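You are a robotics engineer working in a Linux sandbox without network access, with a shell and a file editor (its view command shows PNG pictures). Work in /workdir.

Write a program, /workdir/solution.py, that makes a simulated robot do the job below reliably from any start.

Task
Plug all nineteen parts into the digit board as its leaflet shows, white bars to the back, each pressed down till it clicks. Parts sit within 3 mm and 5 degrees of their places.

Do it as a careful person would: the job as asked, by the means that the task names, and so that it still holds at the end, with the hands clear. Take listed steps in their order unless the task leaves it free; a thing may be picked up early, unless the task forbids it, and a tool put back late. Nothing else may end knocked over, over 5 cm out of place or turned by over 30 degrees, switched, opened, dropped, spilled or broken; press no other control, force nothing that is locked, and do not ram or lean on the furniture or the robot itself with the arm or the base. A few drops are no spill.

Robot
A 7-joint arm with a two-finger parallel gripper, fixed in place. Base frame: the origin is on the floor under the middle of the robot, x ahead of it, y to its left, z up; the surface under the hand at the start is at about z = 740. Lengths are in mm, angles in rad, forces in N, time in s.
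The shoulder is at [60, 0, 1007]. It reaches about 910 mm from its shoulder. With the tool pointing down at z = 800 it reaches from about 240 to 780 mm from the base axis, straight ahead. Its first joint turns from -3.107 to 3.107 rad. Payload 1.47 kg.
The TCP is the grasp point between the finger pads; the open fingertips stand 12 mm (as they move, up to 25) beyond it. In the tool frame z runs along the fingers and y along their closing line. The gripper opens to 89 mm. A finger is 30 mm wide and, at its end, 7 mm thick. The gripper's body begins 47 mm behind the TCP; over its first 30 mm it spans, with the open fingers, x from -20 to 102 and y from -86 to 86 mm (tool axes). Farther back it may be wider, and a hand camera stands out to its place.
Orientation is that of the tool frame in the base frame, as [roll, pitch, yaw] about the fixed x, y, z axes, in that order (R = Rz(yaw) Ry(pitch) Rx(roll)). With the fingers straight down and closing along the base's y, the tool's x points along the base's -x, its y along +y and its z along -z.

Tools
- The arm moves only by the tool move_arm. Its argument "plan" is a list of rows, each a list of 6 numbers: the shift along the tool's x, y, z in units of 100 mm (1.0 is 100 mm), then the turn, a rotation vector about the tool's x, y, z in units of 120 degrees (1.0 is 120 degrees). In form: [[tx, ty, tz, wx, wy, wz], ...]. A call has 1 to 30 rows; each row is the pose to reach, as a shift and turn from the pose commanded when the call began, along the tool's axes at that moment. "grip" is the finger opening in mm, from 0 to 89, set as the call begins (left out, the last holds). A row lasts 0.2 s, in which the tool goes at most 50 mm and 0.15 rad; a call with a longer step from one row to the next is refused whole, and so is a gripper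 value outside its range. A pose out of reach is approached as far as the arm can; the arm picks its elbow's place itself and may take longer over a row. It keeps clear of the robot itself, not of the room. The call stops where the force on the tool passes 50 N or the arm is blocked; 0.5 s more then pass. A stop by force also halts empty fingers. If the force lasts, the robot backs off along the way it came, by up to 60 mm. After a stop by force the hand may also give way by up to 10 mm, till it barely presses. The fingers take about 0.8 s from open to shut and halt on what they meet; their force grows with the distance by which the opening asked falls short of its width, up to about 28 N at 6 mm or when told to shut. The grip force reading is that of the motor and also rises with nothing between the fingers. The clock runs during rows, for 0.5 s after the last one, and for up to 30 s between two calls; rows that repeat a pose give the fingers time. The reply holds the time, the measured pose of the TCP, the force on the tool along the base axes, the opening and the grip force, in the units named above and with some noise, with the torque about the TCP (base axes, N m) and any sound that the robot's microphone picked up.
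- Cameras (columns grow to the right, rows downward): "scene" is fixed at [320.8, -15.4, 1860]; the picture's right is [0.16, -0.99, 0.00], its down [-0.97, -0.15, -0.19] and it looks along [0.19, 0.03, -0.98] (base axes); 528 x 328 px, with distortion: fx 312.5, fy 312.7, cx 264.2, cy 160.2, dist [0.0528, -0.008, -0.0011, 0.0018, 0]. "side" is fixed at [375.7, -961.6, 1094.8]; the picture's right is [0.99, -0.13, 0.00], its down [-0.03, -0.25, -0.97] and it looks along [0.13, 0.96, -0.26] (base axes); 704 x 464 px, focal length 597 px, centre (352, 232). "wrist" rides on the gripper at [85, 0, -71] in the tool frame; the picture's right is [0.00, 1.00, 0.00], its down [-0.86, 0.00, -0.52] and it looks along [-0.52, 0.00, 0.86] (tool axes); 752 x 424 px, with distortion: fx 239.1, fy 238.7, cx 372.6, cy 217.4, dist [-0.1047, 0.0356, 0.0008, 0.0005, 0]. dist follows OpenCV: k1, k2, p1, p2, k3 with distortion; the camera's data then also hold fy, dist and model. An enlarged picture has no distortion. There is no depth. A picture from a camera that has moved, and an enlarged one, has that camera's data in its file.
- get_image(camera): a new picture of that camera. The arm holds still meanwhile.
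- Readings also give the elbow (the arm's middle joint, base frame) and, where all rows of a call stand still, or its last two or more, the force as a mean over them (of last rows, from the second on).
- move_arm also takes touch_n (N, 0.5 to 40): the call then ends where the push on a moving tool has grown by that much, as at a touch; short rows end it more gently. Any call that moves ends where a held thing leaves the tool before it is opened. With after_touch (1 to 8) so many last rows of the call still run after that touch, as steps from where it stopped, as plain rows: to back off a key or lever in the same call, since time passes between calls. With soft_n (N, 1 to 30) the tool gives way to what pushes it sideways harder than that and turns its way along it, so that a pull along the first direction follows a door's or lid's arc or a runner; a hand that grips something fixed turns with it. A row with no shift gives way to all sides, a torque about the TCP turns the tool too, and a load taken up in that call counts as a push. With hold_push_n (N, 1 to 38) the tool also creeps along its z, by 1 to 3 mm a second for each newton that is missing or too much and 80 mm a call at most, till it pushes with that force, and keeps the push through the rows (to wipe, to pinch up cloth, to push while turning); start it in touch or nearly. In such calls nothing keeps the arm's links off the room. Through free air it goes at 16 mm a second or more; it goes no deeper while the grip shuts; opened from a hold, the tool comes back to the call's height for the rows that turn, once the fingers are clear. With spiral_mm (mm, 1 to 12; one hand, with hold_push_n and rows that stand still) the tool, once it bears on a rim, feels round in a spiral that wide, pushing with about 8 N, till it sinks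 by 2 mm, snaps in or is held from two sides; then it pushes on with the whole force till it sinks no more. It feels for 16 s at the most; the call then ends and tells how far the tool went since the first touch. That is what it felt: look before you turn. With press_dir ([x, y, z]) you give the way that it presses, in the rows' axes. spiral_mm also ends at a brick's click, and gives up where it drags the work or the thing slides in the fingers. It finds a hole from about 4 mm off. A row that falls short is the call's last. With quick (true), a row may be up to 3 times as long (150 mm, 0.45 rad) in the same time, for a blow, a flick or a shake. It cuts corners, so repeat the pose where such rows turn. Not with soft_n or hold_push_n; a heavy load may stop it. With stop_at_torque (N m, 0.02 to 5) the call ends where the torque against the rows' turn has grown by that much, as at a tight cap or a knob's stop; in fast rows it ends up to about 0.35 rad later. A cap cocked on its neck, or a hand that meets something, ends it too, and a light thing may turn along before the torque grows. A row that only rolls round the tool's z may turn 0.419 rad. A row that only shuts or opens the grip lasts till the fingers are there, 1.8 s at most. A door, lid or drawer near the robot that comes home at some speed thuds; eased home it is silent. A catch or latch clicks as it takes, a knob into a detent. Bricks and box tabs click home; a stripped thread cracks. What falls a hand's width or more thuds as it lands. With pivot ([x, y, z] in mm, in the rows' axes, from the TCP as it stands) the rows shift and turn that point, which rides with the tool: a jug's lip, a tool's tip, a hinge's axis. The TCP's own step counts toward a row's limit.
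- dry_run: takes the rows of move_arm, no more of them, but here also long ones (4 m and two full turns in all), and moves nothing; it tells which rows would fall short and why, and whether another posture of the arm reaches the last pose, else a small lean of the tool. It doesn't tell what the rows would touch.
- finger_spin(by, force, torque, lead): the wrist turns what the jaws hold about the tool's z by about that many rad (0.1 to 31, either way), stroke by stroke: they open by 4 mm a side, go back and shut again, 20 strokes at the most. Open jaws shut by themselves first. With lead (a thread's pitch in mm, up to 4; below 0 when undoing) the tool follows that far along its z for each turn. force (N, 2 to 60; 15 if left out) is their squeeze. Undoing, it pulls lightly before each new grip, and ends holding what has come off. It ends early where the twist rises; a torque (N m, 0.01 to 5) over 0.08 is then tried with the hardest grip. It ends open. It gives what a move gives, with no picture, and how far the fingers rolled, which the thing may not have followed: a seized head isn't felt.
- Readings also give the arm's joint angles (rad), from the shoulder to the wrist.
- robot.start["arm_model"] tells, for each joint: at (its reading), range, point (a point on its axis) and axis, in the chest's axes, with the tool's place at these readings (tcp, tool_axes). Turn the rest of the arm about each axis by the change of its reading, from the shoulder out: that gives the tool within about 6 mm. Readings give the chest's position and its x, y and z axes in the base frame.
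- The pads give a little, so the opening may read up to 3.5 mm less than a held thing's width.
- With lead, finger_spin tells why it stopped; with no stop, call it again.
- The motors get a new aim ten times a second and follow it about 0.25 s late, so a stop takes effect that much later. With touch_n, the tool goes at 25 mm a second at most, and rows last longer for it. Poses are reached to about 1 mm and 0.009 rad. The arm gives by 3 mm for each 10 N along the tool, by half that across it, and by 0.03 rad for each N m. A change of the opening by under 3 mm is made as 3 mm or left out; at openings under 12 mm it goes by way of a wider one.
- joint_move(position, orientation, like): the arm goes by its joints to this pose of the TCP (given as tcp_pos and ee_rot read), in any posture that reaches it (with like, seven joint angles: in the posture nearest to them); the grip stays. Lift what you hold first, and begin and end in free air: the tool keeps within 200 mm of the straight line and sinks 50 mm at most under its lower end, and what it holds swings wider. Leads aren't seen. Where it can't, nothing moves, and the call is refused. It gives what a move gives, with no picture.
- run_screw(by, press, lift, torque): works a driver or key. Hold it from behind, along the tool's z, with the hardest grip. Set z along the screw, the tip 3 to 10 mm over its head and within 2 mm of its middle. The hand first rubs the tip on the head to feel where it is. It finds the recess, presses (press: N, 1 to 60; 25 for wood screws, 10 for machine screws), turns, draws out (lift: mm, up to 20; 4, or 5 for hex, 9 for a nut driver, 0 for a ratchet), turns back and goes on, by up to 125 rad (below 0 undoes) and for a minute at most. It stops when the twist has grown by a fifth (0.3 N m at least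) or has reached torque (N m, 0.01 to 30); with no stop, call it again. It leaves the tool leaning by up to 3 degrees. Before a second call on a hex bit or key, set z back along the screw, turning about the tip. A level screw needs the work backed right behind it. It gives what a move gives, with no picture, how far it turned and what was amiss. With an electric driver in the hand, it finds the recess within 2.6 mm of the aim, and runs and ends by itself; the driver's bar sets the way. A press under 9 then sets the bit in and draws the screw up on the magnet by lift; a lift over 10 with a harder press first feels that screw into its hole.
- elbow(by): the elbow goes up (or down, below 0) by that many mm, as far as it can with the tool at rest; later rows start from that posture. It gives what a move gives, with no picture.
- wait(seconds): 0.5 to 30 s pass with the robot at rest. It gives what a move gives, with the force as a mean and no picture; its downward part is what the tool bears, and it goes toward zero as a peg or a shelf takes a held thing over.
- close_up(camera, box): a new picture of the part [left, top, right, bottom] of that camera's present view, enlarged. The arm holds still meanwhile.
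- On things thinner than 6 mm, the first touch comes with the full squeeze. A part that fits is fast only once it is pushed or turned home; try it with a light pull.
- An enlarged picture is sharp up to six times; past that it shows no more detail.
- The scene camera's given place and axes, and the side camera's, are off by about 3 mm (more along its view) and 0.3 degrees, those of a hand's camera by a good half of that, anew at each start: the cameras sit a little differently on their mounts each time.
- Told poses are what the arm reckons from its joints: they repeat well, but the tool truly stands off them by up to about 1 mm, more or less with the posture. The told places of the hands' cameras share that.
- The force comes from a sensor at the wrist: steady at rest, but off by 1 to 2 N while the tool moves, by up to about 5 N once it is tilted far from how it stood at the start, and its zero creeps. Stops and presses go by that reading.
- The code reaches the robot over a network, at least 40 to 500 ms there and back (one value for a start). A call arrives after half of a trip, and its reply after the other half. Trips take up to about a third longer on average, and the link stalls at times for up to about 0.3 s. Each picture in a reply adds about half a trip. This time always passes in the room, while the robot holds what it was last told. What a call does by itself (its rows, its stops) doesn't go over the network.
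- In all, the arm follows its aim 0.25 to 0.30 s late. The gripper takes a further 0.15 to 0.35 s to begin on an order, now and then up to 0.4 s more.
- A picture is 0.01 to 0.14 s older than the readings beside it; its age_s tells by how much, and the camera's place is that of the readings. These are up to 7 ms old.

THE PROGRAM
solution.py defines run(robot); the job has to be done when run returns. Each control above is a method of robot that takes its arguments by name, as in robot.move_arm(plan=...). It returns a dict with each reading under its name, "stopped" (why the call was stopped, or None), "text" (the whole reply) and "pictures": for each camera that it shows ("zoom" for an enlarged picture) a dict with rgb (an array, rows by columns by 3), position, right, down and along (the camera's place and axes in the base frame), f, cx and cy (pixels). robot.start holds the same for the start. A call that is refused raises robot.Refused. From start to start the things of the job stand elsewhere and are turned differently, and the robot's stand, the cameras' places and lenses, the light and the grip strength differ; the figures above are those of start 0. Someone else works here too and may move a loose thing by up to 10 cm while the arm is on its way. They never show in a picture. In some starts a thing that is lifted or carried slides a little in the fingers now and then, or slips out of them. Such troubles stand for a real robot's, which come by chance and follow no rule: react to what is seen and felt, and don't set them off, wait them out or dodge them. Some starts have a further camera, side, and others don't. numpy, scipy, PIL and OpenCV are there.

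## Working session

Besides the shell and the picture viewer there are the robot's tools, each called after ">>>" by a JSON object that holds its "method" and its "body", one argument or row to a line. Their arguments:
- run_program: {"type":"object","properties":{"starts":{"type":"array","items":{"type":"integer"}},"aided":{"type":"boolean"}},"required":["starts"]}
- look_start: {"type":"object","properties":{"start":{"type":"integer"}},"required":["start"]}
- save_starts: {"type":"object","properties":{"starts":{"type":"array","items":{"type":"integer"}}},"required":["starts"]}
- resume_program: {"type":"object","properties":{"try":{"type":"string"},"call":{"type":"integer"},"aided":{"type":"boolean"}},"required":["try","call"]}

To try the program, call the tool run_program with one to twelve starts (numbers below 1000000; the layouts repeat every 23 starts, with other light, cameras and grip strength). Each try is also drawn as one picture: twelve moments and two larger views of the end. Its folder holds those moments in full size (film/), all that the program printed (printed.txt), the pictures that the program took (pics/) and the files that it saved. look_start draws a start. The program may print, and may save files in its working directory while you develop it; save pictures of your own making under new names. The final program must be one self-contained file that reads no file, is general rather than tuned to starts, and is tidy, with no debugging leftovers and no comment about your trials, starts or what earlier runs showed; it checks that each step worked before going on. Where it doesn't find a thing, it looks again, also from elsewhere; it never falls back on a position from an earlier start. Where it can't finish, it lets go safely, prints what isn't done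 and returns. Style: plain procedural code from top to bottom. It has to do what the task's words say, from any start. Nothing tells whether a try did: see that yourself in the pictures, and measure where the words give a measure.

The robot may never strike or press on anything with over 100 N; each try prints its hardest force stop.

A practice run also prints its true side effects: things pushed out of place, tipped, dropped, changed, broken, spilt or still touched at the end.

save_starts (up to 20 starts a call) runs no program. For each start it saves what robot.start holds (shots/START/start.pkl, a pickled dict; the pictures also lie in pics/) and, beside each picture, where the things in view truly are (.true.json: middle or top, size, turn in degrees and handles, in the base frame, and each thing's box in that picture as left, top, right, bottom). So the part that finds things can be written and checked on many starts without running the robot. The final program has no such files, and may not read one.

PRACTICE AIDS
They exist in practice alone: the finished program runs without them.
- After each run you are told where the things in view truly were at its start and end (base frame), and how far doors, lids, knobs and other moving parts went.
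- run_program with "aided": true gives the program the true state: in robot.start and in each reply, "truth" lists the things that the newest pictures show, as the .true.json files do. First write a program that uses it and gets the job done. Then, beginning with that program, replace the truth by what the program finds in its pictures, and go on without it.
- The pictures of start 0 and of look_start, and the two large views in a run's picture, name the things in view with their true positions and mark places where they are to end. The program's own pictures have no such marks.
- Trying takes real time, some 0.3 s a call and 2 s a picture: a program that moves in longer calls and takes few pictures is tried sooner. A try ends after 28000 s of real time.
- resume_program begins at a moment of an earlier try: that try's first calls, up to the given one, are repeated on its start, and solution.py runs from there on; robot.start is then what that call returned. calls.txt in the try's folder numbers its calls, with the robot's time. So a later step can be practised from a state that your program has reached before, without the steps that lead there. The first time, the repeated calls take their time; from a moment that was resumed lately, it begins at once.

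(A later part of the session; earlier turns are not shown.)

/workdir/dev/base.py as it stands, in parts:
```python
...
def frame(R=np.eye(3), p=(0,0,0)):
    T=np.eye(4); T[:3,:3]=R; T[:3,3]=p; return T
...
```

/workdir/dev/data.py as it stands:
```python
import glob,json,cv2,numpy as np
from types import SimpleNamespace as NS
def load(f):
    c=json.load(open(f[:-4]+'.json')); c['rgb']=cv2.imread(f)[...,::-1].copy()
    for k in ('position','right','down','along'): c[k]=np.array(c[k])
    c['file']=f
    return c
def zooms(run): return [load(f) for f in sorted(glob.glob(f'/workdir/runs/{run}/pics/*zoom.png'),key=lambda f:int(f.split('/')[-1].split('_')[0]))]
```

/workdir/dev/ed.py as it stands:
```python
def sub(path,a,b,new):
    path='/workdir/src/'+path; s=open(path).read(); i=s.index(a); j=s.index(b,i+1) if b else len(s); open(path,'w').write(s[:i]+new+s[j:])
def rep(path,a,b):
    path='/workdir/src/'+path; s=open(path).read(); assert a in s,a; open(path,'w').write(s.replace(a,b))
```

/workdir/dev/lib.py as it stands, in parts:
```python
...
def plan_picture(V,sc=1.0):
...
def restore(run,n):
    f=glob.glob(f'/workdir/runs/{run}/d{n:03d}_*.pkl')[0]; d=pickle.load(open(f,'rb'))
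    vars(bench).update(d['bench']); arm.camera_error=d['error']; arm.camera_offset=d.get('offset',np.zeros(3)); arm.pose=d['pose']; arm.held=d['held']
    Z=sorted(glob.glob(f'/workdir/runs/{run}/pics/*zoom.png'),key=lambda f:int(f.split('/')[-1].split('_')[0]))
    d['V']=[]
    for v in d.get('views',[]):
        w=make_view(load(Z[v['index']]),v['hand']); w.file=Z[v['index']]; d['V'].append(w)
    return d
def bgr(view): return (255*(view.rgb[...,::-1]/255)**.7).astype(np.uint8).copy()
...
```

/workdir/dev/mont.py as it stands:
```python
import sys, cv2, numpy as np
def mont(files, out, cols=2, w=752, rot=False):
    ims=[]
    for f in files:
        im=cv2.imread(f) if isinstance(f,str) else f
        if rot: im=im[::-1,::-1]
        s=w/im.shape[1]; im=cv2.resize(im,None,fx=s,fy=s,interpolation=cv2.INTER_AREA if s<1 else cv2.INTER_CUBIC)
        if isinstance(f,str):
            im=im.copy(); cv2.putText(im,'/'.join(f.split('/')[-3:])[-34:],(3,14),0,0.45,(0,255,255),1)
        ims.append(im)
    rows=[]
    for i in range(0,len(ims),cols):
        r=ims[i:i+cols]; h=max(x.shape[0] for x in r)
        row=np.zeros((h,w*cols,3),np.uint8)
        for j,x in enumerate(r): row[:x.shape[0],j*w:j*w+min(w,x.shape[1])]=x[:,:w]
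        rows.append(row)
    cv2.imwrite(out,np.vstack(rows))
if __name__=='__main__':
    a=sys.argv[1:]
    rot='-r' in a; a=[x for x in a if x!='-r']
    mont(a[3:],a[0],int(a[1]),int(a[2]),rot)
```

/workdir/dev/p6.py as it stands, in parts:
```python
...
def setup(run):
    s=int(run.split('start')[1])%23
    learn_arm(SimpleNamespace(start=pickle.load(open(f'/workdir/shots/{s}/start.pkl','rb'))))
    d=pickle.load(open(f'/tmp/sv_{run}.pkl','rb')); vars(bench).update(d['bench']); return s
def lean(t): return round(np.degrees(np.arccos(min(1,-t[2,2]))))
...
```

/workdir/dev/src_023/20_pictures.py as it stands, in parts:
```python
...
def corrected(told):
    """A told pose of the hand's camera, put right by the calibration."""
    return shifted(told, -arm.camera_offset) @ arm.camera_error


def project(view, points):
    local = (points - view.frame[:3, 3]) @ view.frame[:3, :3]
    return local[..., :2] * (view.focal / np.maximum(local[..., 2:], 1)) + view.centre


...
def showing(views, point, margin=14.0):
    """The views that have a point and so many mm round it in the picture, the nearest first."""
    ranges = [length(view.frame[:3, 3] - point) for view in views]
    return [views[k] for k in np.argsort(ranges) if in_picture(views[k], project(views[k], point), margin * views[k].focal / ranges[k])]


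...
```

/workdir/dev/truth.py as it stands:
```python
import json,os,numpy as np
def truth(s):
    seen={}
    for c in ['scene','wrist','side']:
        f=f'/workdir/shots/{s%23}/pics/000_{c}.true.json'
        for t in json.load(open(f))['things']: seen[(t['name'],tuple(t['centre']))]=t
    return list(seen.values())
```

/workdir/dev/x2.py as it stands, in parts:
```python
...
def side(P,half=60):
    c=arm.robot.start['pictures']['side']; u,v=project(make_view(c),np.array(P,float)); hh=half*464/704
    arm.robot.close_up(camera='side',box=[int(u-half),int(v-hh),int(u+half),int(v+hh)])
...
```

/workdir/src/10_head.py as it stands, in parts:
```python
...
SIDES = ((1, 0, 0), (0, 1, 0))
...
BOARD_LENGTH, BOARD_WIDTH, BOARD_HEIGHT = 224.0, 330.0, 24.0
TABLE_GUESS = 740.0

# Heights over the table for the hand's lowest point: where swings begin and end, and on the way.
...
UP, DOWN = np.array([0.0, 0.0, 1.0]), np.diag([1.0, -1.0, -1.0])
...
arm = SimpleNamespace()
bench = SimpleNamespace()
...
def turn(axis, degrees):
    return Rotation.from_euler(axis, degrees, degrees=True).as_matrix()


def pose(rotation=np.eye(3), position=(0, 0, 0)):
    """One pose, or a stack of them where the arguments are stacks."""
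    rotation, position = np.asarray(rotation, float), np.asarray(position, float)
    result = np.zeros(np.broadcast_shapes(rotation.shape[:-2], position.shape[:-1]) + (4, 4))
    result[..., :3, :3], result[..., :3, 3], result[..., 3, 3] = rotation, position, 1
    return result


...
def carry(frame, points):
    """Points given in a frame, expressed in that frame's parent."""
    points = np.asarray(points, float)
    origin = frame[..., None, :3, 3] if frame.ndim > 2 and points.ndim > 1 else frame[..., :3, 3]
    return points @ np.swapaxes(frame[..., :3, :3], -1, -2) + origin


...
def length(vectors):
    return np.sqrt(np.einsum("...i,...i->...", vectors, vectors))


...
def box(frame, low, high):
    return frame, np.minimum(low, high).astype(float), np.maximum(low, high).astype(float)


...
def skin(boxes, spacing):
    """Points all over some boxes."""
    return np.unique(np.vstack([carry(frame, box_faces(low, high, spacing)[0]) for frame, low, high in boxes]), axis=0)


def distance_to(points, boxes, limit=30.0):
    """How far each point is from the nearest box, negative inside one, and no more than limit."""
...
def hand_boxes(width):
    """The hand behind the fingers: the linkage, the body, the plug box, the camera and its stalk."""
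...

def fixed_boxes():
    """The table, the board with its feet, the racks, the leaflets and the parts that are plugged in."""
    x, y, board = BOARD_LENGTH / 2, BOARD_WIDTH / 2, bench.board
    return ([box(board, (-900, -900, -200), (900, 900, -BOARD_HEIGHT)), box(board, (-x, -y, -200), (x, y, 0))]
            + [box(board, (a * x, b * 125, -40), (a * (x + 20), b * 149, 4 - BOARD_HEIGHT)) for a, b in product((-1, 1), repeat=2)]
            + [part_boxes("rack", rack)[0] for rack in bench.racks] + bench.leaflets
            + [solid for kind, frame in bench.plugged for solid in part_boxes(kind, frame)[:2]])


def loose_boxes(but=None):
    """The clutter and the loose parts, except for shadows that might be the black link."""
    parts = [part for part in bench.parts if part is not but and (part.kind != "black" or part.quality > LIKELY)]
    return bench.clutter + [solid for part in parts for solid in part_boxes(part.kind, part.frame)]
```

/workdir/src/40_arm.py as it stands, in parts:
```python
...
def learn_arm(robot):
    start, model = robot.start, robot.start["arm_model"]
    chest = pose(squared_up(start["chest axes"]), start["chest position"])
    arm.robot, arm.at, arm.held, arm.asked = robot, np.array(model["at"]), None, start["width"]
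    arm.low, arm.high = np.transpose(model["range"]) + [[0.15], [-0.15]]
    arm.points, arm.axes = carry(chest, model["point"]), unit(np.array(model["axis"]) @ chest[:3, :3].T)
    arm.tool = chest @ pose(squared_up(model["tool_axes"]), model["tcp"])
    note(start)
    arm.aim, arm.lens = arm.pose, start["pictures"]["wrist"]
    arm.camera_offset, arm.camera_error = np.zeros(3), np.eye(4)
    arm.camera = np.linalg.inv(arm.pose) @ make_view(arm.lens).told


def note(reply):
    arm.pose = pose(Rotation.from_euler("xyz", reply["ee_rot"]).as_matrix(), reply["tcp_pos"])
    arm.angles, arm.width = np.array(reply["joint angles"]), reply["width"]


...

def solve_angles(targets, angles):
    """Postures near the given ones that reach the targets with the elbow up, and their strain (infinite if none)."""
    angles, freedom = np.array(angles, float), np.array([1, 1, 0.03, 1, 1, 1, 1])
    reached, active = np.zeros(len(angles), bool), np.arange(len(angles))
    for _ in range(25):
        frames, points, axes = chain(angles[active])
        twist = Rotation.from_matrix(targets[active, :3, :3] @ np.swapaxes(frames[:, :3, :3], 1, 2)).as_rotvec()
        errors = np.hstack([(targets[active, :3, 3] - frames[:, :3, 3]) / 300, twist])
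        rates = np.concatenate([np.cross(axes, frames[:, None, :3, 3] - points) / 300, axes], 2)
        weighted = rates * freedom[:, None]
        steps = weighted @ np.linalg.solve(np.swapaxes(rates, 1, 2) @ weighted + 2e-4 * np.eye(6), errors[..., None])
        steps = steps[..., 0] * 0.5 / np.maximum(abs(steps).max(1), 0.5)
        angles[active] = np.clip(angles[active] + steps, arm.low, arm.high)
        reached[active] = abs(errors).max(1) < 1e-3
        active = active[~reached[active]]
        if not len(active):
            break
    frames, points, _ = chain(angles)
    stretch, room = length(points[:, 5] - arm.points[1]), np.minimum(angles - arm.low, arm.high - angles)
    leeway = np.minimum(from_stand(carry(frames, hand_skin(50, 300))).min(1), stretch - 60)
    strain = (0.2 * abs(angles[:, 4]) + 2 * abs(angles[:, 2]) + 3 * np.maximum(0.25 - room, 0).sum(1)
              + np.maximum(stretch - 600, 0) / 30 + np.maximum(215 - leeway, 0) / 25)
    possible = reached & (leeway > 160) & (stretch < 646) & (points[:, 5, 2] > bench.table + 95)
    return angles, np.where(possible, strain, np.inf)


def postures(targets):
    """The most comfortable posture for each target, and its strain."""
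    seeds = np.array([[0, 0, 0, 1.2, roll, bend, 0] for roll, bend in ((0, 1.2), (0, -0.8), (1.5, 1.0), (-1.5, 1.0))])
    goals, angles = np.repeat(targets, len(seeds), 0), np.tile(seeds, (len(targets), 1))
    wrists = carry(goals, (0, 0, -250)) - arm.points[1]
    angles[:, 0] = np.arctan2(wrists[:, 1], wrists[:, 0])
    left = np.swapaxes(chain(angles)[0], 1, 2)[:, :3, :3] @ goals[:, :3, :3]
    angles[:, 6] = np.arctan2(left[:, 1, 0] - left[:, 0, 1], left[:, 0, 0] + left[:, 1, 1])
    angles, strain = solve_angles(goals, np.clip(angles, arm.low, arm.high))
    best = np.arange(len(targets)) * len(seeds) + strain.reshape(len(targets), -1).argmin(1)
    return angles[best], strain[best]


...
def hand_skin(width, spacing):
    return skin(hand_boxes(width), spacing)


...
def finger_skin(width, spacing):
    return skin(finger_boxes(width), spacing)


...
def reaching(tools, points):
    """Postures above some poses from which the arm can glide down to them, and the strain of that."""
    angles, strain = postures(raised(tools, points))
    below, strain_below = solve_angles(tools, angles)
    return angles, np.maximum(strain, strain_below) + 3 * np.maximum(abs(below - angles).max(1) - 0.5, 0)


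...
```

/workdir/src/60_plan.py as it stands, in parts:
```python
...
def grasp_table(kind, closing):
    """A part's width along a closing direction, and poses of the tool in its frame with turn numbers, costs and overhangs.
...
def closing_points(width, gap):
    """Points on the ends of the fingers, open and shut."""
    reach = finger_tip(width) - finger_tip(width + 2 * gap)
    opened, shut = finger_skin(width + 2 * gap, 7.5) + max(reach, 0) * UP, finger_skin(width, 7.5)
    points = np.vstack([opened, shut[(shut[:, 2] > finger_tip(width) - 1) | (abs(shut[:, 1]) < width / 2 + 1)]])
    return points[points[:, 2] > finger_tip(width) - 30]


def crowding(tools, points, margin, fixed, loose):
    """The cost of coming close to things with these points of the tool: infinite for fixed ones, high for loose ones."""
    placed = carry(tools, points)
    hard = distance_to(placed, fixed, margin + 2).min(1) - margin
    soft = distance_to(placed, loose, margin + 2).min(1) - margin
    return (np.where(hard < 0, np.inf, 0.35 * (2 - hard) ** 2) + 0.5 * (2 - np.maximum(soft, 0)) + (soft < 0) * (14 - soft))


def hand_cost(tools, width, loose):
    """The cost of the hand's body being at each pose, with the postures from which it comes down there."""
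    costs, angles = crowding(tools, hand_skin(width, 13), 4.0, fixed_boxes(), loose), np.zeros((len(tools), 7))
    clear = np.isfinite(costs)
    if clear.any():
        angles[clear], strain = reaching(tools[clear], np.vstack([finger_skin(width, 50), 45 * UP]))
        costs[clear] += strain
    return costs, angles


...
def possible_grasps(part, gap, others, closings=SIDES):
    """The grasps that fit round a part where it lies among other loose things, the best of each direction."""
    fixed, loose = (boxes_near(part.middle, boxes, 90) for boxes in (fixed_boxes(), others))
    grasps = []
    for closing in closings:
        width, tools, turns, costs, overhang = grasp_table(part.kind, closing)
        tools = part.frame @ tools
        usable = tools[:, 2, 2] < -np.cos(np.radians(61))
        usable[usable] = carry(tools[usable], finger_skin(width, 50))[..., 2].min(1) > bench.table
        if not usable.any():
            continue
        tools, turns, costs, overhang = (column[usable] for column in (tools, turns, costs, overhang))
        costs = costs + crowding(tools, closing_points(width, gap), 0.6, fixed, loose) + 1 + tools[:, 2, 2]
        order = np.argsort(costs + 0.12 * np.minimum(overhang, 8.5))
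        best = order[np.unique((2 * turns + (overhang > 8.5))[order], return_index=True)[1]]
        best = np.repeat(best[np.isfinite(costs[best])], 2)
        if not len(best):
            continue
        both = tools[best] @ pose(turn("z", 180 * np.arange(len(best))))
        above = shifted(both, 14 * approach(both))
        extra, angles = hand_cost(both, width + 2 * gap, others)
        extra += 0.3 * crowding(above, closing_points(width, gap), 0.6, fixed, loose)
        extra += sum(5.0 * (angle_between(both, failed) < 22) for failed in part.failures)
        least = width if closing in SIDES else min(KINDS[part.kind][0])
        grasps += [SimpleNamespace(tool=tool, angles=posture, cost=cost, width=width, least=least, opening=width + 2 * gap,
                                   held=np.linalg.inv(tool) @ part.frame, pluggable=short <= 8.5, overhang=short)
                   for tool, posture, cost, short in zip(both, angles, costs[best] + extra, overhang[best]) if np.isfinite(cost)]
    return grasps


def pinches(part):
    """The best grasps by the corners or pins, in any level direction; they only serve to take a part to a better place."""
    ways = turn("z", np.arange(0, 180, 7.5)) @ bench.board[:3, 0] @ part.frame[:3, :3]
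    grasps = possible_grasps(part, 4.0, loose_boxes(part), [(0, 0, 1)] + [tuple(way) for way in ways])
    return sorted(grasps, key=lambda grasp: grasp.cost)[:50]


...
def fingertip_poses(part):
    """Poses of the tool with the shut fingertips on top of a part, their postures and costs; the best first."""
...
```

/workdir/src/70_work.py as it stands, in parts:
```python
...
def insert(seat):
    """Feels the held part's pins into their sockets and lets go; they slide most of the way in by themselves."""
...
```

```bash
cd /workdir/dev; cat > p7.py <<'EOF'
import p6
from p6 import *
import lib
def pic(run,pt,name):
    d=restore(run,1); V=d['V']; s=pickle.load(open(f'/tmp/sv_{run}.pkl','rb')); vars(bench).update(s['bench']); arm.camera_error=s['error']
    for v in V: v.frame=corrected(v.told)
    return plan_picture(V,0.8)
ims=[pic('019_start22',0,0),pic('019_start5',0,0)]
cv2.imwrite('/tmp/o.png',np.vstack(ims))
setup('019_start22'); p=[p for p in bench.parts if p.kind=='display'][0]; print(p.frame, bench.leaflets, arm.points[:2])
print(np.degrees(np.arctan2(p.frame[1,0],p.frame[0,0])), np.degrees(np.arctan2(p.middle[1],p.middle[0]-60)))
EOF
OMP_NUM_THREADS=1 python3 p7.py
```

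```text
[[   0.99    0.1     0.    862.93]
 [  -0.1     0.99   -0.   -352.1 ]
 [  -0.      0.      1.    755.08]
 [   0.      0.      0.      1.  ]] [(array([[  0.93,   0.01,   0.37, 774.32],
       [ -0.01,   1.  ,  -0.  , -90.23],
       [ -0.37,   0.  ,   0.93, 741.08],
       [  0.  ,   0.  ,   0.  ,   1.  ]]), array([  0., 398., -20.]), array([120., 666., 320.])), (array([[  0.93,   0.  ,   0.37, 783.75],
       [ -0.  ,   1.  ,  -0.  , -90.22],
       [ -0.37,   0.  ,   0.93, 741.08],
       [  0.  ,   0.  ,   0.  ,   1.  ]]), array([   0., -218.,  -20.]), array([120., 214., 320.]))] [[  60.1     0.02 1006.8 ]
 [  60.1     0.02 1006.8 ]]
-5.95925297257 -23.678426211575008
```

View /tmp/o.png

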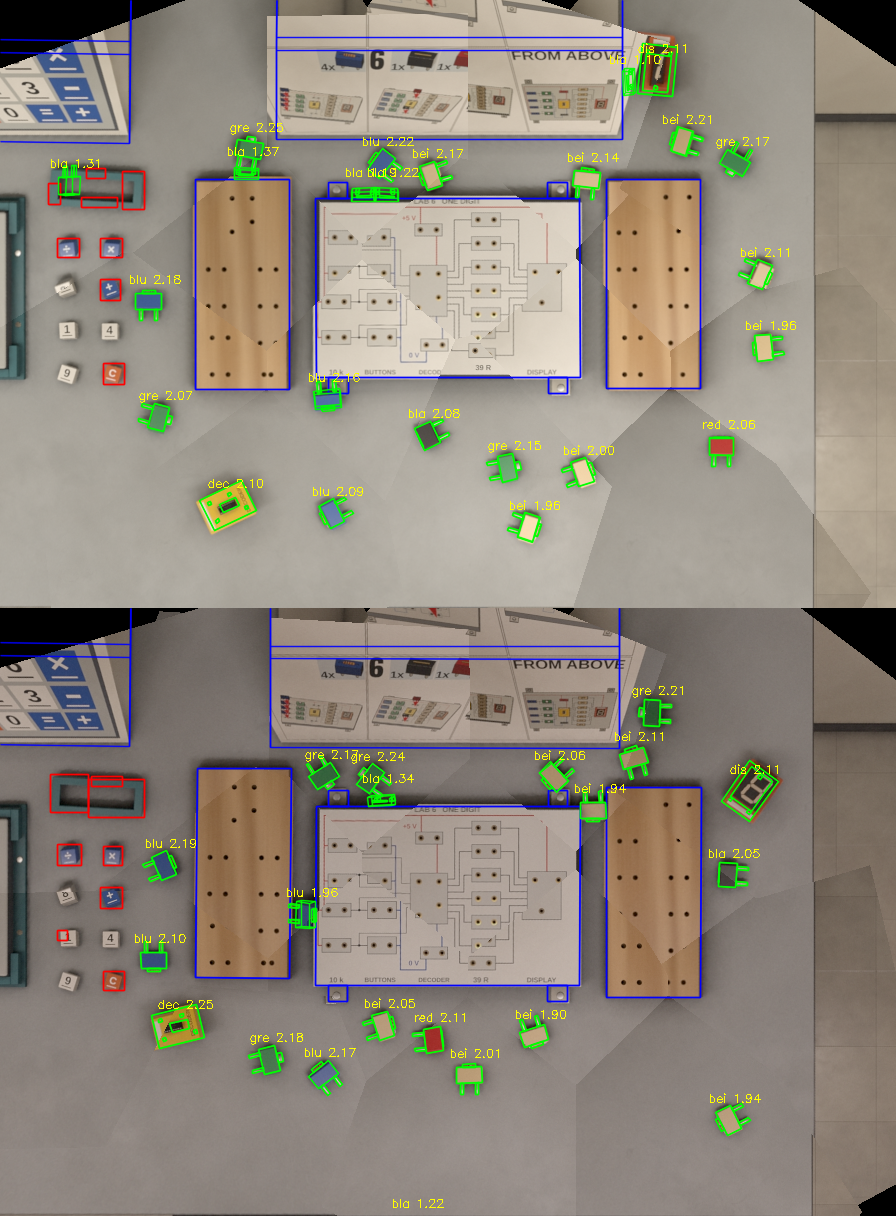

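```bash
cd /workdir/dev; cat > /tmp/e.py <<'EOF'
import sys; sys.path.insert(0,'/workdir/dev')
from ed import *
rep('40_arm.py','''    note(start)
    arm.aim, arm.lens''','''    arm.wrist = carry(np.linalg.inv(arm.tool), arm.points[5])
    note(start)
    arm.aim, arm.lens''')
rep('40_arm.py','''def solve_angles(''','''def stretch_of(tools):
    """How far the wrist is from the shoulder with the tool at these poses."""
    return length(carry(tools, arm.wrist) - arm.points[1])


def solve_angles(''')
rep('40_arm.py','''    stretch, room = length(points[:, 5] - arm.points[1]), np''','''    stretch, room = stretch_of(frames), np''')
rep('40_arm.py','(stretch < 646)','(stretch < FULL_STRETCH)')
rep('40_arm.py','wrists = carry(goals, (0, 0, -250)) - arm.points[1]','wrists = carry(goals, arm.wrist) - arm.points[1]')
rep('10_head.py','TABLE_GUESS = 740.0\n','TABLE_GUESS, FULL_STRETCH = 740.0, 646.0\n')
rep('60_plan.py','''        usable = tools[:, 2, 2] < -np.cos(np.radians(61))
''','''        usable = (tools[:, 2, 2] < -np.cos(np.radians(66))) & (stretch_of(tools) < FULL_STRETCH - 1)
''')
rep('60_plan.py','''        order = np.argsort(costs + 0.12 * np.minimum(overhang, 8.5))
''','''        order = np.argsort(costs + 0.12 * np.minimum(overhang, 8.5) + np.maximum(stretch_of(tools) - 630, 0) / 15)
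''')
EOF
python3 /tmp/e.py; cat > /tmp/t.py <<'EOF'
from p6 import *
setup('019_start22'); print(arm.wrist, arm.points.round())
for run,k in (('019_start22','display'),('019_start5','green')):
    setup(run); p=max([p for p in bench.parts if p.kind==k],key=lambda p:p.middle[0])
    for g in sorted(possible_grasps(p,4.5,loose_boxes(p))+pinches(p),key=lambda g:g.cost)[:6]: print(round(g.cost,1),g.width,lean(g.tool),g.tool[:3,3],g.tool[:3,1],round(stretch_of(g.tool)))
    print('-')
EOF
cp /tmp/t.py t.py; OMP_NUM_THREADS=1 python3 t.py; OMP_NUM_THREADS=1 timeout 300 python3 p6.py 22 5
```

```text
[  69.59   30.72 -246.77] [[  60.    0. 1007.]
 [  60.    0. 1007.]
 [  42.    9. 1299.]
 [  90.  -12. 1303.]
 [ 411. -154. 1294.]
 [ 411. -154. 1294.]
 [ 480. -185. 1197.]]
-
-
L5 019_start5
  beige [ 696. -321.  746.] r713 [ 1. -0. -0.] c99.0 NONE 4s DRAG 18.7 [45.  0.] lean25 4s
  green [ 818. -395.  748.] r855 [-1. -0.  0.] c99.0 NONE 3s DRAG 27.3 [-34. -29.] lean50 3s
  blue [627. 215. 746.] r606 [-1.  0. -0.] c99.0 stage 10.6(5.5) w43 lean5 cl[-0.   -0.37 -0.93] 14s
L22 019_start22
  display [ 863. -352.  765.] r877 [-0.  0.  1.] c99.0 NONE 5s DRAG NONE 2s
  beige [ 774. -383.  749.] r810 [-0.99 -0.05  0.09] c99.0 stage 13.6(8.2) w39 lean33 cl[0.09 0.03 1.  ] 11s DRAG 23.2 [-4. 25.] lean38 4s
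  beige [ 607. -480.  748.] r728 [-1.  0.  0.] c99.0 stage 11.3(6.1) w42 lean15 cl[-0.   -0.27 -0.96] 13s
  beige [731. -69. 748.] r674 [-1.  0. -0.] c99.0 stage 10.7(5.5) w41 lean5 cl[-0.    0.2   0.98] 13s
  beige [ 726. -263.  748.] r716 [-1.  0.  0.] c99.0 stage 14.6(9.1) w44 lean45 cl[-0.   -0.69 -0.72] 11s DRAG 15.8 [25.  0.] lean25 5s
  green [ 747. -449.  750.] r821 [ 1.  0. -0.] c99.0 stage 11.3(7.0) w34 lean35 cl[-0.    0.99  0.11] 14s
```

```bash
cd /workdir/dev; cat > /tmp/e.py <<'EOF'
import sys; sys.path.insert(0,'/workdir/dev')
from ed import *
sub('40_arm.py','def stretch_of','def solve_angles(','''def stretch_of(tools):
    """About how far the wrist, which sits to the side of the tool's axis, must be from the shoulder for these poses."""
    shoulder = carry(np.linalg.inv(tools), arm.points[1])
    return np.hypot(length(shoulder[..., :2]) - length(arm.wrist[:2]), shoulder[..., 2] - arm.wrist[2])


''')
rep('40_arm.py','''    stretch, room = stretch_of(frames), np''','''    stretch, room = length(points[:, 5] - arm.points[1]), np''')
rep('40_arm.py','wrists = carry(goals, arm.wrist) - arm.points[1]','wrists = carry(goals, (0, 0, arm.wrist[2])) - arm.points[1]')
EOF
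python3 /tmp/e.py; sed -i 's/,round(stretch_of(g.tool)))/,round(stretch_of(g.tool)),round(length(chain(solve_angles(g.tool[None],g.angles[None])[0])[1][0,5]-arm.points[1])))/' t.py; OMP_NUM_THREADS=1 python3 t.py; OMP_NUM_THREADS=1 timeout 300 python3 p6.py 22 5
```

```text
[  69.59   30.72 -246.77] [[  60.    0. 1007.]
 [  60.    0. 1007.]
 [  42.    9. 1299.]
 [  90.  -12. 1303.]
 [ 411. -154. 1294.]
 [ 411. -154. 1294.]
 [ 480. -185. 1197.]]
-
-
L5 019_start5
  beige [ 696. -321.  746.] r713 [ 1. -0. -0.] c99.0 stage 14.3(9.0) w38 lean5 cl[-0.  0. -1.] 10s DRAG 18.4 [45.  0.] lean25 3s
  green [ 818. -395.  748.] r855 [-1. -0.  0.] c99.0 NONE 2s DRAG 25.9 [-13. -22.] lean50 4s
L22 019_start22
  display [ 863. -352.  765.] r877 [-0.  0.  1.] c99.0 NONE 5s DRAG NONE 2s
  beige [ 774. -383.  749.] r810 [-0.99 -0.05  0.09] c99.0 stage 13.3(7.5) w42 lean55 cl[-0.08 -0.29 -0.95] 10s
  beige [731. -69. 748.] r674 [-1.  0. -0.] c99.0 stage 10.6(5.4) w42 lean5 cl[-0.    0.33  0.95] 10s
  beige [ 726. -263.  748.] r716 [-1.  0.  0.] c99.0 stage 13.7(8.4) w44 lean0 cl[-0.   -0.69 -0.72] 11s DRAG 15.7 [25.  0.] lean12 3s
```

```bash
cd /workdir/dev; cat > t.py <<'EOF'
from p6 import *
for run,k in (('019_start22','display'),('019_start5','green')):
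    setup(run); p=max([p for p in bench.parts if p.kind==k],key=lambda p:p.middle[0])
    ways = turn("z", np.arange(0, 180, 7.5)) @ bench.board[:3, 0] @ p.frame[:3, :3]
    print(k,p.middle,bench.table)
    for closing in list(SIDES)+[tuple(w) for w in ways]:
        width,tools,turns,costs,over=grasp_table(p.kind,closing)
        if not len(tools): continue
        tools=p.frame@tools
        u=(tools[:,2,2]<-np.cos(np.radians(70)))&(carry(tools,finger_skin(width,50))[...,2].min(1)>bench.table)
        if not u.any(): continue
        tools=tools[u]; st=stretch_of(tools)
        m=st<650
        if not m.any(): continue
        tools=tools[m]; st=st[m]
        f=distance_to(carry(tools,closing_points(width,4)),fixed_boxes()).min(1)
        h=np.maximum(*[distance_to(carry(t,hand_skin(width+8,13)),fixed_boxes()).min(1) for t in (tools,tools@pose(turn('z',180)))])
        i=np.argmax(np.minimum(h-4,f-.6)*1.0+0.01*(650-st))
        t=tools[i]@pose(turn('z',[0,180]))
        print(np.round(closing,2),width,len(tools),'min st',st.min().round(),'best',st[i].round(),lean(tools[i]),f[i].round(1),h[i].round(1),'h>4:',((h>4)&(f>.6)).sum(),st[(h>4)&(f>.6)].min(initial=999).round(),postures(t)[1],reaching(t,np.vstack([finger_skin(width,50),45*UP]))[1])
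EOF
OMP_NUM_THREADS=1 python3 t.py
```

```text
display [ 862.93 -352.1   764.58] 741.0786497497238
[0 1 0] 44 571 min st 607.0 best 607.0 70 -1.0 -7.2 h>4: 0 999.0 [1.22 1.22] [1.22 1.22]
[0.73 0.69 0.  ] 75 119 min st 646.0 best 649.0 60 -12.5 -56.3 h>4: 0 999.0 [inf inf] [inf inf]
[0.63 0.78 0.  ] 73 119 min st 644.0 best 648.0 55 -10.5 -57.1 h>4: 0 999.0 [inf inf] [inf inf]
[0.52 0.85 0.  ] 70 13 min st 646.0 best 649.0 55 -7.1 -54.1 h>4: 0 999.0 [inf inf] [inf inf]
[ 0.03  1.   -0.  ] 46 663 min st 631.0 best 631.0 65 -0.2 -17.5 h>4: 0 999.0 [1.79 1.79] [1.79 1.79]
green [ 818.12 -394.6   747.82] 738.8241280506121
[ 0.   -0.84  0.54] 42 24 min st 639.0 best 648.0 55 0.8 -40.3 h>4: 0 999.0 [inf inf] [inf inf]
[ 0.   -0.76  0.65] 43 75 min st 627.0 best 649.0 45 3.3 -33.9 h>4: 0 999.0 [inf inf] [inf inf]
[ 0.   -0.67  0.74] 44 139 min st 621.0 best 644.0 45 2.6 -31.0 h>4: 0 999.0 [1.7 1.7] [1.67 1.67]
[ 0.   -0.57  0.82] 44 234 min st 619.0 best 620.0 65 0.7 -23.2 h>4: 0 999.0 [1.76 1.76] [1.76  inf]
[ 0.   -0.46  0.89] 43 247 min st 616.0 best 623.0 65 1.5 -14.3 h>4: 0 999.0 [inf inf] [inf inf]
[ 0.   -0.34  0.94] 43 259 min st 613.0 best 615.0 65 -1.5 -7.4 h>4: 0 999.0 [1.87 1.87] [inf inf]
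[ 0.   -0.21  0.98] 43 223 min st 614.0 best 615.0 60 0.0 -4.5 h>4: 0 999.0 [1.52 1.52] [1.52 1.52]
[ 0.   -0.08  1.  ] 41 260 min st 614.0 best 616.0 60 3.4 3.3 h>4: 0 999.0 [1.38 1.38] [1.38 1.38]
[0.   0.05 1.  ] 41 99 min st 629.0 best 633.0 60 3.6 -0.8 h>4: 0 999.0 [1.66 1.66] [1.65 1.65]
[0.   0.18 0.98] 42 57 min st 640.0 best 646.0 55 1.1 4.1 h>4: 1 646.0 [inf inf] [inf inf]
```

```bash
cd /workdir; python3 - <<'EOF'
import json,glob
f=sorted(glob.glob('shots/22/pics/*.true.json')); print(f)
seen=set()
for x in f:
    d=json.load(open(x))
    for t in (d if isinstance(d,list) else d.get('things',d)):
        s=json.dumps(t)[:220]
        if s[:60] not in seen: seen.add(s[:60]); print(s)
EOF
cd dev; cat > t.py <<'EOF'
from p6 import *
d=restore('019_start22',1); V=d['V']; pt=np.array([830,-320,780.])
ims=[]
for v in showing(V,pt)[:3]:
    c=project(v,pt); h=int(110*v.focal/length(v.frame[:3,3]-pt)); ims.append(cv2.resize(cv2.getRectSubPix(bgr(v),(2*h,2*h),tuple(map(float,c))),(400,400)))
s=glob.glob('/workdir/shots/22/pics/*side.png')
a=np.hstack(ims)
if s:
    b=cv2.imread(s[0]); b=cv2.resize(b,(a.shape[1],a.shape[1]*b.shape[0]//b.shape[1])); a=np.vstack([a,b])
cv2.imwrite('/tmp/o.png',a)
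EOF
python3 t.py
```

```text
['shots/22/pics/000_scene.true.json', 'shots/22/pics/000_side.true.json', 'shots/22/pics/000_wrist.true.json']
{"name": "decoder block", "centre": [318.0, 185.0, 760.0], "size": [42.0, 58.0, 41.0], "yaw": 25.0, "tilt": 0, "foot_top_z": [740.0, 781.0], "box": [220, 217, 233, 232]}
{"name": "display block", "centre": [862.0, -351.0, 760.0], "size": [44.0, 62.0, 41.0], "yaw": -97.0, "tilt": 0, "foot_top_z": [740.0, 781.0], "box": [231, 69, 244, 84]}
{"name": "beige resistor block", "centre": [732.0, -74.0, 747.0], "size": [32.0, 14.0, 38.0], "yaw": -161.0, "tilt": 90, "foot_top_z": [740.0, 754.0], "box": [209, 125, 217, 133]}
{"name": "beige resistor block", "centre": [721.0, -262.0, 747.0], "size": [32.0, 14.0, 38.0], "yaw": 84.0, "tilt": 90, "foot_top_z": [740.0, 754.0], "box": [238, 103, 246, 111]}
{"name": "beige resistor block", "centre": [358.0, -253.0, 747.0], "size": [32.0, 14.0, 38.0], "yaw": 19.0, "tilt": 90, "foot_top_z": [740.0, 754.0], "box": [284, 156, 292, 164]}
{"name": "beige resistor block", "centre": [293.0, -186.0, 747.0], "size": [32.0, 14.0, 38.0], "yaw": -18.0, "tilt": 90, "foot_top_z": [740.0, 754.0]}
{"name": "beige resistor block", "centre": [772.0, -387.0, 747.0], "size": [32.0, 14.0, 38.0], "yaw": 163.0, "tilt": 90, "foot_top_z": [740.0, 754.0], "box": [250, 82, 258, 90]}
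{"name": "beige resistor block", "centre": [609.0, -475.0, 747.0], "size": [32.0, 14.0, 38.0], "yaw": -23.0, "tilt": 90, "foot_top_z": [740.0, 754.0], "box": [283, 94, 290, 101]}
{"name": "beige resistor block", "centre": [516.0, -490.0, 747.0], "size": [32.0, 14.0, 38.0], "yaw": -174.0, "tilt": 90, "foot_top_z": [740.0, 754.0], "box": [297, 104, 304, 112]}
{"name": "green button block", "centre": [759.0, 159.0, 749.0], "size": [32.0, 18.0, 40.0], "yaw": -101.0, "tilt": 90, "foot_top_z": [740.0, 758.0], "box": [170, 150, 179, 159]}
{"name": "blue resistor block", "centre": [568.0, 284.0, 747.0], "size": [32.0, 14.0, 38.0], "yaw": 89.0, "tilt": 90, "foot_top_z": [740.0, 754.0], "box": [175, 194, 183, 203]}
{"name": "green button block", "centre": [365.0, -160.0, 749.0], "size": [32.0, 18.0, 40.0], "yaw": 11.0, "tilt": 90, "foot_top_z": [740.0, 758.0], "box": [269, 167, 277, 175]}
{"name": "blue resistor block", "centre": [742.0, -10.0, 747.0], "size": [32.0, 14.0, 38.0], "yaw": 145.0, "tilt": 90, "foot_top_z": [740.0, 754.0], "box": [199, 132, 207, 139]}
{"name": "green button block", "centre": [429.0, 275.0, 749.0], "size": [32.0, 18.0, 40.0], "yaw": -15.0, "tilt": 90, "foot_top_z": [740.0, 758.0], "box": [194, 215, 203, 224]}
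{"name": "blue resistor block", "centre": [310.0, 51.0, 747.0], "size": [32.0, 14.0, 38.0], "yaw": -153.0, "tilt": 90, "foot_top_z": [740.0, 754.0], "box": [245, 203, 252, 211]}
{"name": "green button block", "centre": [750.0, -450.0, 749.0], "size": [32.0, 18.0, 40.0], "yaw": -119.0, "tilt": 90, "foot_top_z": [740.0, 758.0], "box": [263, 78, 269, 85]}
```

View /tmp/o.png

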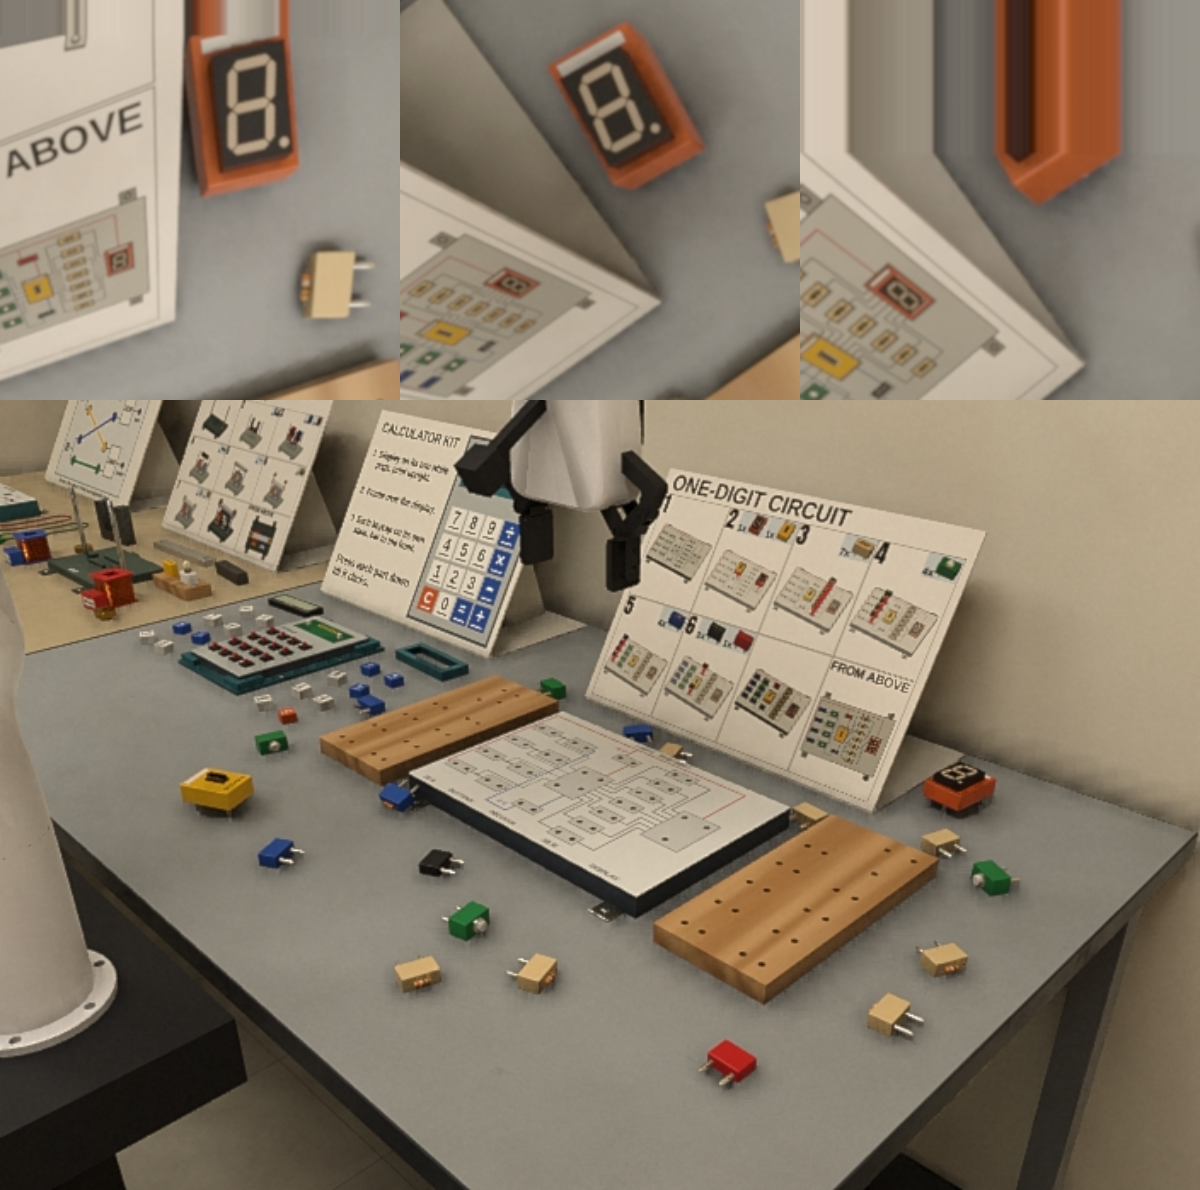

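```bash
cd /workdir/dev; cat > /tmp/e.py <<'EOF'
import sys; sys.path.insert(0,'/workdir/dev')
from ed import *
rep('10_head.py','''def fixed_boxes():
    """The table, the board with its feet, the racks, the leaflets and the parts that are plugged in."""
''','''def fixed_boxes(trim=0.0):
    """The table, the board with its feet, the racks, the leaflets (less a trim) and the parts that are plugged in."""
''')
rep('10_head.py','''for rack in bench.racks] + bench.leaflets
''','''for rack in bench.racks]
            + [box(frame, low + trim, high - trim) for frame, low, high in bench.leaflets]
''')
rep('60_plan.py','''    costs, angles = crowding(tools, hand_skin(width, 13), 4.0, fixed_boxes(), loose), np.zeros((len(tools), 7))
    clear = np.isfinite(costs)
''','''    costs = crowding(tools, hand_skin(width, 13), 4.0, fixed_boxes(13), loose + bench.leaflets)
    clear, angles = np.isfinite(costs), np.zeros((len(tools), 7))
''')
rep('60_plan.py','for boxes in (fixed_boxes(), others))','for boxes in (fixed_boxes(5), others))')
rep('60_plan.py','''        order = np.argsort(costs + 0.12 * np.minimum(overhang, 8.5) + np.maximum(stretch_of(tools) - 630, 0) / 15)
''','''        linkage = distance_to(carry(tools, skin(hand_boxes(width + 2 * gap)[:2], 40)), bench.leaflets, 5).min(1)
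        order = np.argsort(costs + 0.12 * np.minimum(overhang, 8.5) + np.maximum(stretch_of(tools) - 630, 0) / 15 - linkage / 2)
''')
EOF
python3 /tmp/e.py; cat > t.py <<'EOF'
from p6 import *
for run,k in (('019_start22','display'),('019_start5','green')):
    setup(run); p=max([p for p in bench.parts if p.kind==k],key=lambda p:p.middle[0])
    for g in sorted(possible_grasps(p,2.5,loose_boxes(p))+pinches(p),key=lambda g:g.cost)[:6]: print(round(g.cost,1),g.width,lean(g.tool),g.tool[:3,3],g.tool[:3,1],round(stretch_of(g.tool)),distance_to(carry(g.tool,hand_skin(g.opening,13)),bench.leaflets).min().round(1))
    print([(lean(t),t[:3,2],round(c,1)) for t,a,c in fingertip_poses(p)][:4])
EOF
OMP_NUM_THREADS=1 python3 t.py; OMP_NUM_THREADS=1 timeout 300 python3 p6.py 22 5
```

```text
[(50, array([ 0.74, -0.2 , -0.64]), np.float64(19.3)), (60, array([ 0.84, -0.22, -0.5 ]), np.float64(23.7)), (60, array([ 0.87, -0.  , -0.5 ]), np.float64(23.9)), (50, array([ 0.74, -0.2 , -0.64]), np.float64(29.9))]
9.1 40 55 [ 799.36 -397.64  768.16] [-0.05 -1.   -0.  ] 623 5.3
9.9 40 50 [ 798.51 -397.6   768.05] [-0.05 -1.   -0.  ] 627 4.3
25.3 40 45 [ 797.52 -397.55  768.25] [-0.05 -1.   -0.  ] 633 3.5
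26.6 41 55 [ 799.85 -396.51  767.04] [-0.13 -0.99  0.  ] 620 0.9
27.6 40 40 [ 798.22 -397.58  768.99] [-0.05 -1.   -0.  ] 641 1.2
28.4 41 50 [ 799.85 -396.51  767.71] [-0.13 -0.99  0.  ] 624 -0.6
[(38, array([ 0.53, -0.31, -0.79]), np.float64(2.6)), (38, array([ 0.59, -0.16, -0.79]), np.float64(2.8)), (38, array([ 0.59, -0.16, -0.79]), np.float64(2.8)), (50, array([ 0.66, -0.38, -0.64]), np.float64(2.9))]
L5 019_start5
  beige [ 696. -321.  746.] r713 [ 1. -0. -0.] c99.0 stage 14.3(9.0) w38 lean5 cl[-0.  0. -1.] 13s DRAG 18.4 [45.  0.] lean25 3s
  green [ 818. -395.  748.] r855 [-1. -0.  0.] c99.0 stage 16.4(9.9) w40 lean50 cl[-0. -0. -1.] 13s DRAG 25.9 [-13. -22.] lean50 6s
L22 019_start22
  display [ 863. -352.  765.] r877 [-0.  0.  1.] c99.0 NONE 5s DRAG 38.2 [-13. -22.] lean50 5s
  beige [ 774. -383.  749.] r810 [-0.99 -0.05  0.09] c99.0 stage 13.3(7.5) w42 lean55 cl[-0.08 -0.29 -0.95] 14s
  beige [731. -69. 748.] r674 [-1.  0. -0.] c99.0 stage 10.6(5.4) w42 lean5 cl[-0.    0.33  0.95] 11s
  beige [ 726. -263.  748.] r716 [-1.  0.  0.] c99.0 stage 13.7(8.4) w44 lean0 cl[-0.   -0.69 -0.72] 8s DRAG 15.7 [25.  0.] lean12 4s
```

```bash
cd /workdir/dev; cat > t.py <<'EOF'
from p6 import *
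setup('019_start22'); p=[p for p in bench.parts if p.kind=='display'][0]
width,tools,turns,costs,over=grasp_table(p.kind,(0,1,0)); tools=p.frame@tools
u=(tools[:,2,2]<-np.cos(np.radians(66)))&(stretch_of(tools)<645); tools=tools[u]; costs=costs[u]
f=distance_to(carry(tools,closing_points(width,2.5)),fixed_boxes(5)).min(1)
h=np.maximum(*[distance_to(carry(t,hand_skin(width+5,13)),bench.leaflets).min(1) for t in (tools,tools@pose(turn('z',180)))])
for i in np.argsort(-h)[:12]: print(lean(tools[i]),tools[i,:3,3],f[i].round(1),h[i].round(1),costs[i].round(1),stretch_of(tools[i]).round())
EOF
OMP_NUM_THREADS=1 python3 t.py
```

```text
65 [ 815.89 -347.19  765.95] 1.4 -9.2 2.8 608.0
35 [ 821.04 -347.73  778.96] 5.5 -9.4 2.8 643.0
65 [ 817.47 -347.36  769.34] 4.8 -9.4 2.5 609.0
45 [ 823.59 -347.99  782.92] 5.8 -9.4 3.1 626.0
60 [ 816.19 -347.22  770.06] 4.3 -9.5 2.9 608.0
40 [ 824.07 -348.04  781.97] 5.8 -9.5 2.7 635.0
40 [ 829.78 -348.64  786.8 ] 6.4 -9.5 2.7 639.0
50 [ 824.55 -348.09  782.28] 5.9 -9.5 2.7 620.0
50 [ 817.35 -347.34  773.66] 5.2 -9.5 2.9 615.0
45 [ 830.62 -348.73  786.46] 6.5 -9.5 2.4 632.0
45 [ 822.71 -347.9   778.5 ] 5.7 -9.5 2.2 625.0
40 [ 821.21 -347.75  779.56] 5.6 -9.5 2.8 632.0
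```

```bash
cd /workdir; grep -h -A6 dragplan runs/019_*/printed.txt | cut -c1-170 | head -70; head -5 runs/019_start22/calls.txt | cut -c1-300
```

```text
  dragplan cost 20.6 way [25. -4.  0.] lean 0
   touch 2.5 off [ 0.3  -0.17  3.89] [0.0, -0.3, 0.6]
  close d4 2v green [744. 121. 749.] q2.17 -> [743.  121.3 748.6] q2.22 up[-1.  0.  0.]
  plan d5 stage cost 12.7 (6.2) w40.0 o45.0 lean 15/15 over 29.0 [ 394. -253.  749.]
   touch 3 off [ 0.46 -0.29  0.3 ] [-0.1, 0.6, 1.6]
STAGED
== HARD blue [717. 185. 747.] 99
--
  dragplan cost 15.8 way [25.  0.  0.] lean 12
   touch 2.5 off [-0.1   0.3   3.17] [-0.3, 1.0, 0.7]
  close d8 2v blue [743. 184. 747.] q2.21 -> [735.9 183.8 746.6] q2.23 up[-1.  0. -0.]
  plan d9 stage cost 8.7 (2.1) w32 o41.0 lean 10/10 over 0.5 [393. 303. 747.]
   touch 3 off [-0.18  0.46  0.19] [-0.4, 0.1, 1.5]
STAGED
END 0 {'calls': 71, 'pics': 32, 'n': 9, 't': 248.6} {'viewpoints': 2, 'travel': 2, 'photograph': 1, 'find_board': 3, 'read_survey': 26, 'read_close_ups': 3, 'plan_move': 
--
  dragplan None
Trying again with the no grasp fits
  close d4 2v display [ 863. -352.  765.] q2.23 -> [ 862.7 -351.7  763.3] q2.16 up[-0.02 -0.01  1.  ]
  plan none
  dragplan None
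Trying again with the no grasp fits
  close d6 2v display [ 863. -352.  763.] q2.16 -> [ 862.7 -351.4  763.7] q2.13 up[-0.04 -0.01  1.  ]
  plan none
  dragplan None
Trying again with the no grasp fits
  close d8 2v display [ 863. -351.  764.] q2.13 -> [ 862.8 -351.2  763.2] q2.13 up[-0.03 -0.    1.  ]
  plan none
  dragplan None
Trying again with the no grasp fits
  close d10 2v display [ 863. -351.  763.] q2.13 -> [ 862.7 -351.5  764.7] q2.28 up[-0. -0.  1.]
  plan none
  dragplan None
Trying again with the no grasp fits
== HARD beige [ 774. -383.  749.] 99
  close d12 2v beige [ 774. -383.  749.] q2.20 -> [ 773.5 -382.7  748.2] q2.20 up[-1. -0.  0.]
  plan none
  dragplan cost 29.1 way [ 0. 25.  0.] lean 38
   touch 2.5 off [ 0.31 -0.08  3.39] [0.5, 0.3, 1.0]
  close d14 2v beige [ 773. -358.  748.] q2.20 -> [ 774.1 -360.5  748.6] q2.20 up[-0.99 -0.07 -0.07]
  plan none
  dragplan cost 29.7 way [ -4. -25.   0.] lean 38
  close d16 2v beige [ 770. -384.  749.] q2.20 -> [ 771.2 -380.5  748.2] q2.15 up[-1. -0. -0.]
  plan none
  dragplan cost 29.5 way [16. 19.  0.] lean 38
   touch 2.5 off [0.15 0.2  2.12] [0.8, 0.3, 1.5]
  close d18 2v beige [ 787. -361.  748.] q2.15 -> [ 785.3 -365.2  748.2] q2.22 up[-1. -0. -0.]
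  plan none
  dragplan cost 30.3 way [-16. -19.   0.] lean 38
   touch 2.5 off [ 0.31 -0.47  3.59] [0.5, 0.2, 1.0]
  close d20 2v beige [ 769. -383.  748.] q2.22 -> [ 772.2 -382.1  747.7] q2.22 up[ 1.    0.06 -0.06]
  plan none
  dragplan cost 29.8 way [ 0. 25.  0.] lean 38
   touch 2.5 off [ 0.06 -0.12  3.8 ] [0.8, 0.6, 1.3]
== HARD beige [ 726. -263.  748.] 99
  close d22 2v beige [ 726. -263.  748.] q2.16 -> [ 726.7 -263.2  748.2] q2.20 up[-1.  0.  0.]
  plan none
  dragplan cost 15.7 way [25.  0.  0.] lean 12
   touch 2.5 off [-0.06 -0.37  2.96] [0.5, 0.3, 1.2]
  close d24 2v beige [ 752. -263.  748.] q2.20 -> [ 747.8 -263.3  748.2] q2.19 up[-1. -0.  0.]
  plan d25 stage cost 7.6 (1.0) w32 o41.0 lean 20/20 over 15.4 [376. 113. 748.]
STAGED
== HARD beige [731. -69. 748.] 5.9
  close d26 2v beige [731. -69. 748.] q2.19 -> [730.7 -69.3 748.2] q2.20 up[-1. -0.  0.]
--
  dragplan cost 18.7 way [45.  0.  0.] lean 25
   touch 2.5 off [0.35 0.3  4.2 ] [-0.8, -0.1, 0.2]
  close d4 2v beige [ 741. -322.  746.] q2.11 -> [ 736.3 -322.4  745.9] q2.20 up[-1.  0.  0.]
  plan d5 stage cost 9.1 (2.5) w32 o41.0 lean 20/20 over 18.2 [346. 153. 746.]
   touch 3 off [-0.24  0.09  2.11] [-0.2, 0.3, -0.3]
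1 4.1 s joint_move
2 4.1 s close_up
3 6.9 s joint_move
4 6.9 s close_up
5 10.2 s joint_move
```

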